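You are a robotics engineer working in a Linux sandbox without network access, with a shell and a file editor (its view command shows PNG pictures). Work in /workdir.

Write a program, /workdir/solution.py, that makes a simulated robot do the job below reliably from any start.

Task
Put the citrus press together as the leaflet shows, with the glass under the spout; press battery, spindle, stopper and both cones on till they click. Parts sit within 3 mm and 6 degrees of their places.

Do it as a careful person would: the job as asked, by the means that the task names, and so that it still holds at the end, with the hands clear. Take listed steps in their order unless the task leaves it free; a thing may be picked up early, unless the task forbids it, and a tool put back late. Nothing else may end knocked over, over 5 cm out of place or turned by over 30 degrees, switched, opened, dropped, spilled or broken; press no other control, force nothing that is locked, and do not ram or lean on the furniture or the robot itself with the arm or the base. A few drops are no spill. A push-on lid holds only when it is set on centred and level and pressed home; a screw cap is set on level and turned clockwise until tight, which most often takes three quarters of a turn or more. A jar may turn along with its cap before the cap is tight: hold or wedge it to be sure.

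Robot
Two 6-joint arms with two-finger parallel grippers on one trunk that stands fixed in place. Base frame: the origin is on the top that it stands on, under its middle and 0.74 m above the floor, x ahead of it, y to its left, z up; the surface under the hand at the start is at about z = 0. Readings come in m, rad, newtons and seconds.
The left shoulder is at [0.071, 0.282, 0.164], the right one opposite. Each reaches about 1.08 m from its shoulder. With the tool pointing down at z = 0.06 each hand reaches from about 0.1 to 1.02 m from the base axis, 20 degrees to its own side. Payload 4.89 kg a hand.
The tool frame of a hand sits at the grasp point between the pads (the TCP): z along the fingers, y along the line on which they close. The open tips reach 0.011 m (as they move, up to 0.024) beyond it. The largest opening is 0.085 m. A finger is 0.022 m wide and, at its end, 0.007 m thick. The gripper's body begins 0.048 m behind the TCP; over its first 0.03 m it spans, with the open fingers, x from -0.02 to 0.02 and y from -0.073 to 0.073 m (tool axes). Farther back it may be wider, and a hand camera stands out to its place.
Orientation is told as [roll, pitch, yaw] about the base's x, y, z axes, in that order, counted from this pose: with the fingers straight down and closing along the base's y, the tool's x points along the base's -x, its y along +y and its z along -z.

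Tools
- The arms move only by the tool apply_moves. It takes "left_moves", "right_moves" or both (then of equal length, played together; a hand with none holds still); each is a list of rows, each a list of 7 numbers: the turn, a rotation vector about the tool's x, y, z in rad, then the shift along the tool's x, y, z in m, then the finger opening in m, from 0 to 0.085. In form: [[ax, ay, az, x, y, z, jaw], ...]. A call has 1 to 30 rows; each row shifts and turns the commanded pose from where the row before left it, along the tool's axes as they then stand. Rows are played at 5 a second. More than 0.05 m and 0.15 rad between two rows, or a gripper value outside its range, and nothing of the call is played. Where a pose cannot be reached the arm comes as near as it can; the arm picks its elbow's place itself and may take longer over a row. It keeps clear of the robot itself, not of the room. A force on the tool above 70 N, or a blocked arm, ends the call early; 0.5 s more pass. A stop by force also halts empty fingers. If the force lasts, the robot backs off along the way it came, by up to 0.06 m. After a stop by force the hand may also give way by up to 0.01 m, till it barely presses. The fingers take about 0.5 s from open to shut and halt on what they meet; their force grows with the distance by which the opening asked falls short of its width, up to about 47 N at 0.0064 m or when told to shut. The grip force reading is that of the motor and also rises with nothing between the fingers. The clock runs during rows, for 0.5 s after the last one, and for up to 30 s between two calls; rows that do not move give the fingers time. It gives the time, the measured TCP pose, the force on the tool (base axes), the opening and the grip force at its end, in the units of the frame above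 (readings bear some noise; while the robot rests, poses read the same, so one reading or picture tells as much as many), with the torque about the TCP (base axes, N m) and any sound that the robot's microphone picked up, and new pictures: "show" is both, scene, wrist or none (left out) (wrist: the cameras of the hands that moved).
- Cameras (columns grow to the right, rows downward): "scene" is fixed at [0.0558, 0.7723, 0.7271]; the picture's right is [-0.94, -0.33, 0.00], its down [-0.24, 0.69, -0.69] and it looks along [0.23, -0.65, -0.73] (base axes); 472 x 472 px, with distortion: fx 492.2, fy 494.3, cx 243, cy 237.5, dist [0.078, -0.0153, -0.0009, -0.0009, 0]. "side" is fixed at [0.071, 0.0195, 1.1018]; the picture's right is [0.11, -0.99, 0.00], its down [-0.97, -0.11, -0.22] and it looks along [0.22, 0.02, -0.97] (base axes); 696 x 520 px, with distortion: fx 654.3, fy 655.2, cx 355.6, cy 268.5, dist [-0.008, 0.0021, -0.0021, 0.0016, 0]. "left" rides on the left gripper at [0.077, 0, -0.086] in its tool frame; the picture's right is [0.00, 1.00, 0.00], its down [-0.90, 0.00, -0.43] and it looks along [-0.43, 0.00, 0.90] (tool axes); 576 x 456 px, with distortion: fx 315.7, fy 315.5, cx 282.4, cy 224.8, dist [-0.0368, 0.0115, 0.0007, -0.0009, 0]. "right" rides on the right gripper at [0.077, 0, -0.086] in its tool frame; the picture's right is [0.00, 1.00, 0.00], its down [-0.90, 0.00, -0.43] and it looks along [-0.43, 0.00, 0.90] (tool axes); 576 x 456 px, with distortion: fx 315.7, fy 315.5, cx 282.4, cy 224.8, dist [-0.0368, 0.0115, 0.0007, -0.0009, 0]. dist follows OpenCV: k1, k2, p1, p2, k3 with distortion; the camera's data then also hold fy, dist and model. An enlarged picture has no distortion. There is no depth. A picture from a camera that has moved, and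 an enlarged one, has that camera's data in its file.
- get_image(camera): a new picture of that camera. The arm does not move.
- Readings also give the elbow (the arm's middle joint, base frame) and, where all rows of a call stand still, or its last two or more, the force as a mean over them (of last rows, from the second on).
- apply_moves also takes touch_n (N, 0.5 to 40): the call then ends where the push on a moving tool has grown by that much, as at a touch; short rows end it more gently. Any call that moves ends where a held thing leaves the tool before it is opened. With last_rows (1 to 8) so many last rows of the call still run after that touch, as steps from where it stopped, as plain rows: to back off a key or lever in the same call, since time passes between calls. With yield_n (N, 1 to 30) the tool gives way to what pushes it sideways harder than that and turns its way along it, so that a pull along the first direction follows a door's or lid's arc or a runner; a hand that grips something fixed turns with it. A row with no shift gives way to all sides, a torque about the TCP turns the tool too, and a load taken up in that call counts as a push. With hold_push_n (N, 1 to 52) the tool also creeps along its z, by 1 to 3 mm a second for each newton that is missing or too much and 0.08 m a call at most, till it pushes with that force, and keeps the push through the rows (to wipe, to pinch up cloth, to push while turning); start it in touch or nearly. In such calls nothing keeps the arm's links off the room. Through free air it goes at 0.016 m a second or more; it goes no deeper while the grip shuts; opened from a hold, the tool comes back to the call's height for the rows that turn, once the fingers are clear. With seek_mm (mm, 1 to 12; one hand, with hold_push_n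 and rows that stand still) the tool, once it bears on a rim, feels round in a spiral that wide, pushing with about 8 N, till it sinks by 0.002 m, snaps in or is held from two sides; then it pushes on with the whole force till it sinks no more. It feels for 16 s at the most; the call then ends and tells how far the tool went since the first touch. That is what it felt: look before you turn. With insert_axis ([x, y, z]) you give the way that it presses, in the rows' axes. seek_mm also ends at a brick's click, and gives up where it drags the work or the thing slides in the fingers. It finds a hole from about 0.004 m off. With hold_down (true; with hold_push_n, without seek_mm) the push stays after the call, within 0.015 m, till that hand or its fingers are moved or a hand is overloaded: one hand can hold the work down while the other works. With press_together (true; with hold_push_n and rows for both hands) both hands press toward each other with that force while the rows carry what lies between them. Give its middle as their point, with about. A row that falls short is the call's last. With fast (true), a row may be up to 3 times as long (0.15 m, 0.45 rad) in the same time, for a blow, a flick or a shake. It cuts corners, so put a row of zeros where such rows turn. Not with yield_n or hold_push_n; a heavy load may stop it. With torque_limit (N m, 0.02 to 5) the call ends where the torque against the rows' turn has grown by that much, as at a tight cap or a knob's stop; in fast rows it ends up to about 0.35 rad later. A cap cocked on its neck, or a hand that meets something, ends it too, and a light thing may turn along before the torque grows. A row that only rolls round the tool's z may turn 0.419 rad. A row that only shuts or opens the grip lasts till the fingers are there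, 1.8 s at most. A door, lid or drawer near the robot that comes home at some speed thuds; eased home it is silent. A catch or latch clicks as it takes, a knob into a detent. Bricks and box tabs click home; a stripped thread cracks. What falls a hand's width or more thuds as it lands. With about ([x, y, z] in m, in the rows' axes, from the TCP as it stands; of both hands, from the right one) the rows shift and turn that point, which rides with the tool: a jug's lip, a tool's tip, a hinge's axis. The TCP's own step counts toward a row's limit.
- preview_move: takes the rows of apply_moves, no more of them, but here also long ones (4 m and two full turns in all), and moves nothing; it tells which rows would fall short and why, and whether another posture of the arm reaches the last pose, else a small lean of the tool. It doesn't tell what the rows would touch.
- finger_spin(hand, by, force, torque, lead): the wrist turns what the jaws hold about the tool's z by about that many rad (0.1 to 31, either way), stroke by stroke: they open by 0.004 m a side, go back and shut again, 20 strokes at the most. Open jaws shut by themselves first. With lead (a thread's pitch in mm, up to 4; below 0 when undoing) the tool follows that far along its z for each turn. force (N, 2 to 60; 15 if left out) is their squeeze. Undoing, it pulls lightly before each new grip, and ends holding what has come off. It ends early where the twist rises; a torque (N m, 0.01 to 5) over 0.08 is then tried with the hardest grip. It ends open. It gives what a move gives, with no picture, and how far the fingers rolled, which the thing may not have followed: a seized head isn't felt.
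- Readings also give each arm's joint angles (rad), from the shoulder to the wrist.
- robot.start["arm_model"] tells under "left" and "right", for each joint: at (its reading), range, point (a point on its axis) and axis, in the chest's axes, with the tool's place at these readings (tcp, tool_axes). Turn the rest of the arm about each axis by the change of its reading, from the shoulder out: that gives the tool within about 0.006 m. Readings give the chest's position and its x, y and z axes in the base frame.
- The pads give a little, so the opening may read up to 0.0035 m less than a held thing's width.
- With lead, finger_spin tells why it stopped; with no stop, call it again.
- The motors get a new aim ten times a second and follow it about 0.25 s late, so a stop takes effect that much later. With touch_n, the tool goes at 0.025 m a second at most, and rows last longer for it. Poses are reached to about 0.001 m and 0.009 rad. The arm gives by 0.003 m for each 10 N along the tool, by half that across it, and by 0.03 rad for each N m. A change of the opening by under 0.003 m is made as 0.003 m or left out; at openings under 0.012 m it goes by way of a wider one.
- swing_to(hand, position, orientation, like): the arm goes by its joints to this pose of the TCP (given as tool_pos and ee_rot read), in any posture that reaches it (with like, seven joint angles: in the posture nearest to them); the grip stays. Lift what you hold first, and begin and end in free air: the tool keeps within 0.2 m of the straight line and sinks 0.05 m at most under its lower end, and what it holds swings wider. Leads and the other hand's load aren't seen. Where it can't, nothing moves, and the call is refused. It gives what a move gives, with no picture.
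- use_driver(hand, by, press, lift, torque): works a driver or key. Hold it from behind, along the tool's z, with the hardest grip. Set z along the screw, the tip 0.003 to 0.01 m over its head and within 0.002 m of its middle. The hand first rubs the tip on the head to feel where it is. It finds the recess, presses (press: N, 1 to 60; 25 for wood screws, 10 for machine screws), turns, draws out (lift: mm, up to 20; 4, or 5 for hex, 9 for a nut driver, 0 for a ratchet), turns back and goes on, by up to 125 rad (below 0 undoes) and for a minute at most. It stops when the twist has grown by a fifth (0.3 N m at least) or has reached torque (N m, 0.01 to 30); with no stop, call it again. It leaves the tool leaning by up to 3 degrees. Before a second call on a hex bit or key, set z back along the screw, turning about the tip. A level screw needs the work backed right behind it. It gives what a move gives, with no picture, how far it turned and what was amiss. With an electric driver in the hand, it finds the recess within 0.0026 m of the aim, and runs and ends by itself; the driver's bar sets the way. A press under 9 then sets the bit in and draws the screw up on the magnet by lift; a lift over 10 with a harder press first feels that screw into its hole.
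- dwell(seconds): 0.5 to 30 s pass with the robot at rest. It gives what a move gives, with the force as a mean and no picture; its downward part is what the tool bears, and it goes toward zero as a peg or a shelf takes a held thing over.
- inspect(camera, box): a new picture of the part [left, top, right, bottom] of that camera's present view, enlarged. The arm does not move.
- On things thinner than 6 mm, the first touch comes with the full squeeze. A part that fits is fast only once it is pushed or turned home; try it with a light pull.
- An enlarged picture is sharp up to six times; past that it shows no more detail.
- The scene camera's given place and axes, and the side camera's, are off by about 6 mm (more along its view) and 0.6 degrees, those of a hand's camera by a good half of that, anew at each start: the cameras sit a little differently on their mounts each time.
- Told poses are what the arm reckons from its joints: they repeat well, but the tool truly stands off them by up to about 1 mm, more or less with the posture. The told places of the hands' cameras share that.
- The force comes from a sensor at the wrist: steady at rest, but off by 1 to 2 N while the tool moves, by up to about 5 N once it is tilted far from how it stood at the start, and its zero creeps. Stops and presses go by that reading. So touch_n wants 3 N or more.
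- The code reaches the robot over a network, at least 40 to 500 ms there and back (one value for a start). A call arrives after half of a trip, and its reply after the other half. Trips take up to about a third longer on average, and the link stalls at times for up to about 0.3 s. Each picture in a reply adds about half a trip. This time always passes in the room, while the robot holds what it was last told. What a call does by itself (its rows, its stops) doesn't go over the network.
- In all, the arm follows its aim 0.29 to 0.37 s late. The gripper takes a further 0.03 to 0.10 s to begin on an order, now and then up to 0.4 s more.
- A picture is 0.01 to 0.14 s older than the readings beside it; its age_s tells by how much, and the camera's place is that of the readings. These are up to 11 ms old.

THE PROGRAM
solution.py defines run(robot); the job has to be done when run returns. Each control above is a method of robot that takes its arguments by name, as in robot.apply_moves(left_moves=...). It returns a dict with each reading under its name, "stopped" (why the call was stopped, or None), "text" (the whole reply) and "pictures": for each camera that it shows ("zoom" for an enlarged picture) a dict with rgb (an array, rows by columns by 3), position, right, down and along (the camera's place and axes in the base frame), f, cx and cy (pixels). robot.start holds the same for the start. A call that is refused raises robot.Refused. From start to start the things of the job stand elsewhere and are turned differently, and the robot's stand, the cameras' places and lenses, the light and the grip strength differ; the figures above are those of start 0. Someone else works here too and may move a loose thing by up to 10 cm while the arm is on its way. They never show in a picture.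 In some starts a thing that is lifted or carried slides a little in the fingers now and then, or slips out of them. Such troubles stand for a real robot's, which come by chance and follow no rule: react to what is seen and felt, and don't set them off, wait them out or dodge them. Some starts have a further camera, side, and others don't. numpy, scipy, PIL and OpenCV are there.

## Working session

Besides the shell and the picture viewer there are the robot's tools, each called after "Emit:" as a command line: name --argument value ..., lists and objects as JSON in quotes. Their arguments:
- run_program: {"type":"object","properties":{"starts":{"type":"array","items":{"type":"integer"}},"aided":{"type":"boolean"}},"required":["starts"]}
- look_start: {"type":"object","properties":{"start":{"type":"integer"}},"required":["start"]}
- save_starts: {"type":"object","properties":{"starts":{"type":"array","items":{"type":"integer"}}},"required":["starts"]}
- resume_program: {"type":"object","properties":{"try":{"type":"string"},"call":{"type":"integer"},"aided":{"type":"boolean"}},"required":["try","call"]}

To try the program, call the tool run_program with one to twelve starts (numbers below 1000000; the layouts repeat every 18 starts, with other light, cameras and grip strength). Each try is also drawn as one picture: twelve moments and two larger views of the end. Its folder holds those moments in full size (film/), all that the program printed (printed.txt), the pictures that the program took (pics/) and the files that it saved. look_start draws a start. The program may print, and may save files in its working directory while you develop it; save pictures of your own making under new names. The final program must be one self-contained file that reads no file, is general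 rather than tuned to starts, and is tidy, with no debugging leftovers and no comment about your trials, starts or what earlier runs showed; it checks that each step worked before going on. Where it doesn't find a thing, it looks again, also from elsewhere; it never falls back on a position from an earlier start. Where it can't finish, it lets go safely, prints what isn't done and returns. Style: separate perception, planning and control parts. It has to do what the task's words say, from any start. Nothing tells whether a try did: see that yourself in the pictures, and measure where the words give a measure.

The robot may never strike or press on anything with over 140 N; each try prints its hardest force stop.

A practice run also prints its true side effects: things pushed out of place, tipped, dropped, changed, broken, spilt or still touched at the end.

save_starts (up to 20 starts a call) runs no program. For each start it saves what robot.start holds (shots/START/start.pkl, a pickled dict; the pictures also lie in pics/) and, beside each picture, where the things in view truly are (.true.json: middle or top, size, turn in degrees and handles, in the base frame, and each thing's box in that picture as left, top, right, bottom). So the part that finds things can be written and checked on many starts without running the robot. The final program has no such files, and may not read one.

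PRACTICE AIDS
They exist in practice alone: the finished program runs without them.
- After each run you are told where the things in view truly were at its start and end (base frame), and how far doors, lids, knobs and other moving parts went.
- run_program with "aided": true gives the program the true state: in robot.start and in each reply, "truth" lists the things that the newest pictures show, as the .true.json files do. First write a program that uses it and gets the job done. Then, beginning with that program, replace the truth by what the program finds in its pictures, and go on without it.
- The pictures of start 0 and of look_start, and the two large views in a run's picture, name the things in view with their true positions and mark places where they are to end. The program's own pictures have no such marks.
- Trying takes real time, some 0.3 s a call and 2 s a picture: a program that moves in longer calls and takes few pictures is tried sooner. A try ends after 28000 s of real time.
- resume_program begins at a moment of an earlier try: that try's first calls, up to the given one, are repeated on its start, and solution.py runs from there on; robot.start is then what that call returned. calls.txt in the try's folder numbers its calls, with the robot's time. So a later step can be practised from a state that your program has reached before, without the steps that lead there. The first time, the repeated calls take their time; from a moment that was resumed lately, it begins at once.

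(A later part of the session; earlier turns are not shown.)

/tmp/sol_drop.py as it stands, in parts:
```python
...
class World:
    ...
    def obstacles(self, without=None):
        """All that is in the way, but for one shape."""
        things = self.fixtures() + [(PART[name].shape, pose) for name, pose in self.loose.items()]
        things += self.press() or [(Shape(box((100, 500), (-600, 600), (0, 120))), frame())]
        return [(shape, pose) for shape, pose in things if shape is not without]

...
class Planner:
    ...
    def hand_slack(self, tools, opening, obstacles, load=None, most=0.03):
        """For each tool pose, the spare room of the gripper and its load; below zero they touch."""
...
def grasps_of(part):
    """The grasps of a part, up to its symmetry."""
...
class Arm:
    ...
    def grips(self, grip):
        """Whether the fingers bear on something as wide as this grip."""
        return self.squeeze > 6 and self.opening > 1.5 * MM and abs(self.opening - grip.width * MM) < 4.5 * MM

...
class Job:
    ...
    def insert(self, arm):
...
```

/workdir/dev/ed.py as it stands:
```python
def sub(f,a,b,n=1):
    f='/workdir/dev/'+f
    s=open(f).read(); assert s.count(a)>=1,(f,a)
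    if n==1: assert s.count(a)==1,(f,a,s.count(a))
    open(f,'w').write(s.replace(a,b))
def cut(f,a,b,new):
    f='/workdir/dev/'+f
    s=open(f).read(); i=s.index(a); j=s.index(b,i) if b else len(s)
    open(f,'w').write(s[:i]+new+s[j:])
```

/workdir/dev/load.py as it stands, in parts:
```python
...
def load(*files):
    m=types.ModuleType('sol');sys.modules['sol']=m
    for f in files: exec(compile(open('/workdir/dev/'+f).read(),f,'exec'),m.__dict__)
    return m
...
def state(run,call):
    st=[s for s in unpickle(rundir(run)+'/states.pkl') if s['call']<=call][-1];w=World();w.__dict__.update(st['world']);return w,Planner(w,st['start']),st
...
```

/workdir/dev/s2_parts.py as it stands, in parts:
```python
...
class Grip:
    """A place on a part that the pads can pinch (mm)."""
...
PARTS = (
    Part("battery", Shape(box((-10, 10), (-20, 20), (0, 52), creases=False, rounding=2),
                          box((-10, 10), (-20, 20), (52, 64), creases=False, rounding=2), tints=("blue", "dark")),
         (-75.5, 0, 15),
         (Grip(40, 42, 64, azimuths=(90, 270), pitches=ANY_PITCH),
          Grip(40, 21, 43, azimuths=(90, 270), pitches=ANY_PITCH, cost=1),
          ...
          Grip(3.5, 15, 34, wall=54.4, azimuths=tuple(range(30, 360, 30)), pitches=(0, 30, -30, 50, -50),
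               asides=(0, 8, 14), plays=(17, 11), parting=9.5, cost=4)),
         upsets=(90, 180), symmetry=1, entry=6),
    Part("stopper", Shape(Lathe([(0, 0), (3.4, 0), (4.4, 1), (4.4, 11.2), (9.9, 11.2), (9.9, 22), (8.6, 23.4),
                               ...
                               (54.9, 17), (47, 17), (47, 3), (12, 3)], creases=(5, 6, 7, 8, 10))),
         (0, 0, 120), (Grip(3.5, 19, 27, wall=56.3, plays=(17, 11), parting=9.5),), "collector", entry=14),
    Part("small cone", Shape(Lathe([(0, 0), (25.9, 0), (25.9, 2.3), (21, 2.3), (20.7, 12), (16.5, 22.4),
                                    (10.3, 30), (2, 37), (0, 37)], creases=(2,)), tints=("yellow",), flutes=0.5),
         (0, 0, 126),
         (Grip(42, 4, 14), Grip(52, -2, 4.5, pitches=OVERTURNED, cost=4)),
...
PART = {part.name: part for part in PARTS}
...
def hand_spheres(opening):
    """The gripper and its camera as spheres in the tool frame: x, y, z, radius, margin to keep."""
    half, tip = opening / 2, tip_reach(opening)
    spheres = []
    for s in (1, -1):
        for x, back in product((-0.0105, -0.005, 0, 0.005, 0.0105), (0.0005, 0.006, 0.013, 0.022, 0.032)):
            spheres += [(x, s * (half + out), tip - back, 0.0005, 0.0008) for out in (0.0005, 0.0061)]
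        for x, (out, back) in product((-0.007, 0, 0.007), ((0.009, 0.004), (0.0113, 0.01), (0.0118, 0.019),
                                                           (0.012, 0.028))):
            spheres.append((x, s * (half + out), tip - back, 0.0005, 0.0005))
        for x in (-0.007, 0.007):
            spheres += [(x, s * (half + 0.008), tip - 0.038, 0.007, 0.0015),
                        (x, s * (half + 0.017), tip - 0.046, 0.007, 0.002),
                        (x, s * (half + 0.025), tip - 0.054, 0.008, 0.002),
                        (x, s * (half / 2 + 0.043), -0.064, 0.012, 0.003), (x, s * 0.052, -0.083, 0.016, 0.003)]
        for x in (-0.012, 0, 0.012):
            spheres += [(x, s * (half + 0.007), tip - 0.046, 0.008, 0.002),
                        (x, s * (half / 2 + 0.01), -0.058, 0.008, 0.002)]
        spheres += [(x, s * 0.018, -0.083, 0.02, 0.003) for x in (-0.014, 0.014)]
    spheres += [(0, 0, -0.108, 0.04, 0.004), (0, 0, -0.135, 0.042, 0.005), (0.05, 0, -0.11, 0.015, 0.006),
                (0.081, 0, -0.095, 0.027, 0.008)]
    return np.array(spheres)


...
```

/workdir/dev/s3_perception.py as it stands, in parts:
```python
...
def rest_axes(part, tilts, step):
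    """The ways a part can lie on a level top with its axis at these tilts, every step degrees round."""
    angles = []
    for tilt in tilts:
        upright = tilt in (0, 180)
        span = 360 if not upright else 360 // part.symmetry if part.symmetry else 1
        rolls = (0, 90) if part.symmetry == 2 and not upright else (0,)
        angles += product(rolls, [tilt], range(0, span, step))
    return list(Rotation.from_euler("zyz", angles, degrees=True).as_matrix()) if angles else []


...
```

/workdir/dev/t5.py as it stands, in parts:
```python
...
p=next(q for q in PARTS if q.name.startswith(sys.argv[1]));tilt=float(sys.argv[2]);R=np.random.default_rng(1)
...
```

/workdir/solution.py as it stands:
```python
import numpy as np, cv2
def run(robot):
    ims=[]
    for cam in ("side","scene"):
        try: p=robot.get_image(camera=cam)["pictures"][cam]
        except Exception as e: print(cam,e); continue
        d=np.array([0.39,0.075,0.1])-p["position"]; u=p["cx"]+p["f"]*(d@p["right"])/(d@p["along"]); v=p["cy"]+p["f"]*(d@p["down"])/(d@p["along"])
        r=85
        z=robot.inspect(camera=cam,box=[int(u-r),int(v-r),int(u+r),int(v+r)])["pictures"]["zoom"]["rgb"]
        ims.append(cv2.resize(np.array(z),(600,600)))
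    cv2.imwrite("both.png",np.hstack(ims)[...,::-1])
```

View /tmp/m.png

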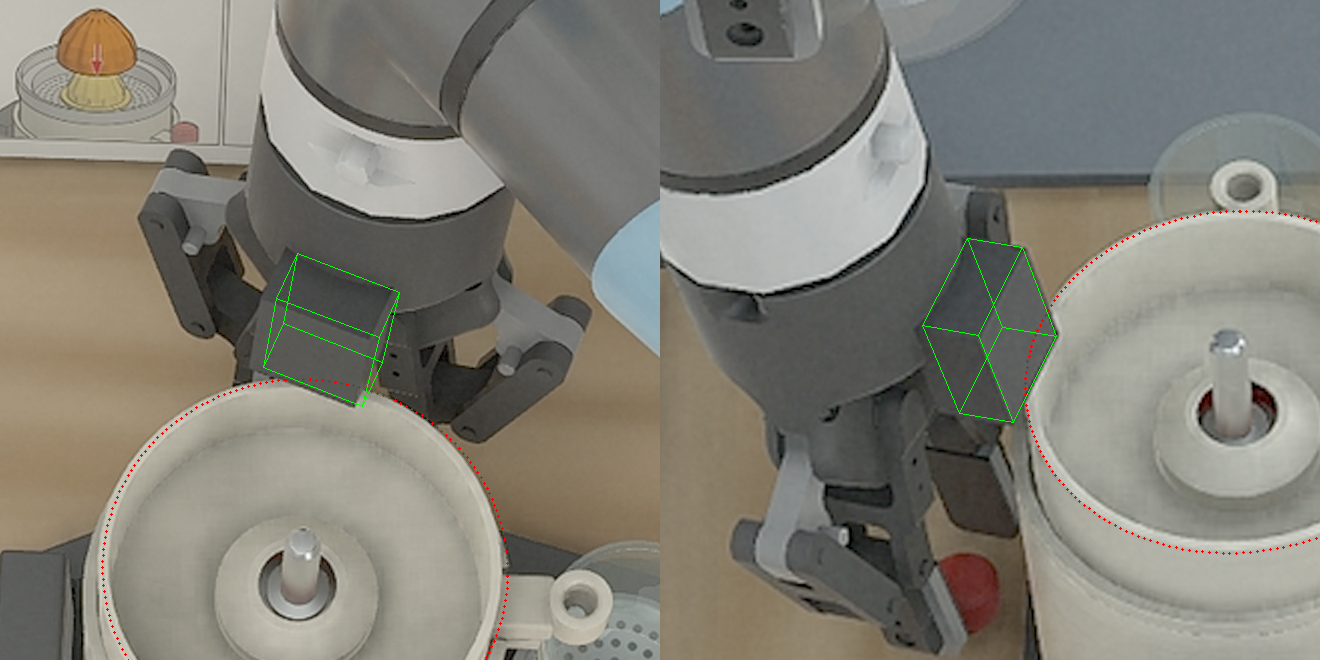

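```bash
cd /workdir && cat > /tmp/e.py <<'EOF'
import sys; sys.path.insert(0,'/workdir/dev')
from ed import *
sub('s2_parts.py','''        spheres += [(x, s * 0.018, -0.083, 0.02, 0.003) for x in (-0.014, 0.014)]
''','''        spheres += [(x, s * 0.018, -0.083, 0.02, 0.003) for x in (-0.014, 0.014)]
        spheres += [(-0.044, s * 0.009, z, 0.009, 0.004) for z in (-0.09, -0.102, -0.114)]      # a box on its back
''')
sub('s2_parts.py','''         (0, 0, 120), (Grip(3.5, 19, 27, wall=56.3, plays=(17, 11), parting=9.5),), "collector", entry=14),''','''         (0, 0, 120),
         (Grip(3.5, 19, 27, wall=56.3, plays=(17, 11), parting=9.5),
          Grip(39, 0, 8, wall=30.5, pitches=(130, -130, 140, -140), asides=(-10, -13), plays=(9, 6), cost=4)),
         "collector", topples=(66, 76), entry=14),''')
sub('s2_parts.py','''               asides=(0, 8, 14), plays=(17, 11), parting=9.5, cost=4)),
         upsets=(90, 180), symmetry=1, entry=6),''','''               asides=(0, 8, 14), plays=(17, 11), parting=9.5, cost=4),
          Grip(38, 0, 9, wall=36.8, azimuths=(45, 90, 135), pitches=(130, -130, 140, -140), asides=(-8, -12), cost=4)),
         upsets=(90, 180), topples=(58, 68), symmetry=1, entry=6),''')
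sub('s3_perception.py','''        rolls = (0, 90) if part.symmetry == 2 and not upright else (0,)''','''        rolls = (0,) if upright or not part.symmetry else (0, 90) if part.symmetry == 2 else (180, 135, 225)''')
EOF
python3 /tmp/e.py; cat dev/t5.py; cat > dev/a2.py <<'EOF'
from load import *
for run,call in (('031_start84',75),('035_start80',468)):
    w,pl,st=state(run,call+5);h,tool=w.shunned[-1];name=[p for p in PARTS if p.name not in w.fitted][0]
    print(run,name.name,pl.hand_slack([tool],(name.grips[0].width+15)*MM,w.obstacles(name.shape))/MM)
for n in ('sieve','collector'):
    print(n,[(g.grip.width,round(g.lean,2),len(g.tools),g.costs.min().round(1)) for g in grasps_of(PART[n]) if g.grip.width>10])
EOF
dev/r a2.py; grep -B8 "don't get" runs/035_start78/log.txt | grep -E "plan|close" | cut -c1-120;  grep -A1 -E "touch_n': 6.0.*stopped" runs/035_start78/trace.txt | head -4 | cut -c1-140
```

```text
from load import *
# t5.py part tilt starts...: recovery plans for a part lying at a tilt near where it stood
p=next(q for q in PARTS if q.name.startswith(sys.argv[1]));tilt=float(sys.argv[2]);R=np.random.default_rng(1)
for s in map(int,sys.argv[3:]):
    w=survey_world(s);pl=Planner(w,start_of(s))
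    for q in PARTS[:PARTS.index(p)]: del w.loose[q.name];w.fitted[q.name]=frame(np.array(q.seat)*MM)
    home=w.loose.pop(p.name)[:3,3]
    while True:
        a=R.uniform(0,6.3);place=home+R.uniform(0.02,0.08)*np.array([np.cos(a),np.sin(a),0])
        pose=resting(p.shape,rot(a*Z)@rot(np.radians(tilt)*Y),place,0);pts=apply(pose,p.shape.points)
        on=[polygon_distance(apply(inv(b),pts)[:,:2],BOARD.solids[0].plan) for b in w.boards]
        if any(o.max()<0.01 for o in on): pose=shifted(pose,BOARD_TOP*Z)
        if clearances(apply(pose,p.shape.points),np.zeros(len(pts))-0.0005,w.obstacles()).min()>0: break
    w.loose[p.name]=pose;o='';t0=time.time();w0=where(pose)
    for k in range(5):
        t=GraspPlanner(pl,p).plan(pose)
        o+='NONE' if t is None else '%s%.1f w%d %d/%d'%(t.hand[0],t.cost,t.grip.width,np.degrees(np.arccos(min(1,-t.pick[2,2]))),np.degrees(np.arccos(min(1,-t.place[2,2]))))
        if t is None or t.rest is None: break
        pose=landing(p,t.rest);o+='>(%d)'%np.degrees(angle_between(pose[:3,2],Z))
    print(s,w0,o,'%.0fs'%(time.time()-t0),flush=True)
031_start84 battery [0.59]
035_start80 stopper [-11.19]
sieve [(39, np.float64(1.77), 3, np.float64(5.0)), (39, np.float64(1.77), 3, np.float64(5.0)), (39, np.float64(1.77), 3, np.float64(5.0)), (39, np.float64(1.77), 3, np.float64(5.0)), (39, np.float64(1.64), 4, np.float64(5.4)), (39, np.float64(1.64), 4, np.float64(5.4)), (39, np.float64(1.64), 4, np.float64(5.4)), (39, np.float64(1.64), 4, np.float64(5.4))]
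collector [(38, np.float64(1.64), 9, np.float64(4.1)), (38, np.float64(1.64), 9, np.float64(4.1)), (38, np.float64(1.64), 9, np.float64(4.1)), (38, np.float64(1.64), 9, np.float64(4.1)), (38, np.float64(1.64), 9, np.float64(4.1)), (38, np.float64(1.64), 9, np.float64(4.1)), (38, np.float64(1.64), 9, np.float64(4.1)), (38, np.float64(1.64), 9, np.float64(4.1)), (38, np.float64(1.64), 9, np.float64(4.1)), (38, np.float64(1.64), 9, np.float64(4.1)), (38, np.float64(1.64), 9, np.float64(4.1)), (38, np.float64(1.64), 9, np.float64(4.1)), (38, np.float64(1.77), 7, np.float64(4.1)), (38, np.float64(1.77), 7, np.float64(4.1)), (38, np.float64(1.77), 7, np.float64(4.1)), (38, np.float64(1.77), 7, np.float64(4.1)), (38, np.float64(1.77), 7, np.float64(4.1)), (38, np.float64(1.77), 7, np.float64(4.1)), (38, np.float64(1.77), 7, np.float64(4.1)), (38, np.float64(1.77), 7, np.float64(4.1)), (38, np.float64(1.77), 7, np.float64(4.1)), (38, np.float64(1.77), 7, np.float64(4.1)), (38, np.float64(1.77), 7, np.float64(4.1)), (38, np.float64(1.77), 7, np.float64(4.1))]
 101   233 close look 0.68 [ 238.6 -190.1   28.1] tilt 90.0 yaw 90.4 d[0.3 0.  0.6] r[-0.1 -0.1 -0. ]
 101   233 plan right 3.1 w20 open 35 tilt 40/50 rest [ 270. -190.    8.] tilt 0.0 yaw -135.0
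 114   269 close look 0.47 [ 239.1 -190.6   27.9] tilt 90.0 yaw 90.7 d[ 0.5 -0.5 -0.2] r[ 0.  -0.   0.3]
 114   269 plan left 3.3 w20 open 35 tilt 40/50 rest [ 270. -190.    8.] tilt 0.0 yaw -45.0
106 right 9 {'touch_n': 6.0} jaw 35.0 open 34.8 grip 0 pos [ 301.6 -189.9   39.5] err [ 2.82 -0.28  3.37] F [ 1.1 -0.9  2.2] {'stopped': 'st
107 right 4 {} jaw 35.0 open 34.8 grip 0 pos [ 328.7 -190.    70.7] err [ 1.  -0.5  0.1] F [ 0.6 -1.   1.4] 
```

```bash
cd /workdir; ls; ls dev; cat dev/build.sh; wc -l dev/s*.py; cat dev/r
```

```text
dev
pics
runs
shots
solution.py
start0
a.py
a2.py
build.sh
bx.py
cal.py
cal8.pkl
data.py
dev.py
drop.py
ed.py
ex1.py
ex2.py
ex3.py
fails.py
falls.pkl
fing.py
fl.py
gs.py
h.py
lib0.py
load.py
m1.py
m2.py
meas.py
mkfall.py
mkfall2.py
mont.py
mounts.pkl
old
opt.py
r
rz.py
s1_geometry.py
s2_parts.py
s3_perception.py
s4_planning.py
s5_control.py
s6_scout.py
s7_job.py
scores.py
sv.py
t.py
t2.py
t3.py
t4.py
t5.py
t7.py
t8.py
vm.py
why.py
x1.py
#!/bin/bash
# build.sh: dev build; build.sh RUN:CALL:[last part][:?] ...: dev build for resuming (? marks the one whose call is a picture); FINAL=1 build.sh: without the DEV lines
cd /workdir/dev
if [ -n "$FINAL" ]; then cat s[1-9]*_*.py | grep -v '# DEV$' > ../solution.py; else cat s[1-9]*_*.py dev.py $X > ../solution.py; fi
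if [ -n "$1" ]; then L=""; for a in "$@"; do IFS=: read r c p q <<< "$a"; d=$(ls -d /workdir/runs/*$r* | head -1); L="$L('$d', $c, '$p', '$q'), "; done; sed -i "s|_RESUME = None  # RESUME|_RESUME = [$L]|" ../solution.py; fi
python3 -m py_compile ../solution.py && wc -l ../solution.py; rm -rf ../__pycache__
   304 dev/s1_geometry.py
   283 dev/s2_parts.py
   643 dev/s3_perception.py
   555 dev/s4_planning.py
   157 dev/s5_control.py
   177 dev/s6_scout.py
   372 dev/s7_job.py
    10 dev/scores.py
     5 dev/sv.py
  2506 total
#!/bin/bash
cd /workdir/dev; OMP_NUM_THREADS=1 PYTHONPATH=/workdir/dev:$PYTHONPATH python3 "$@"
```

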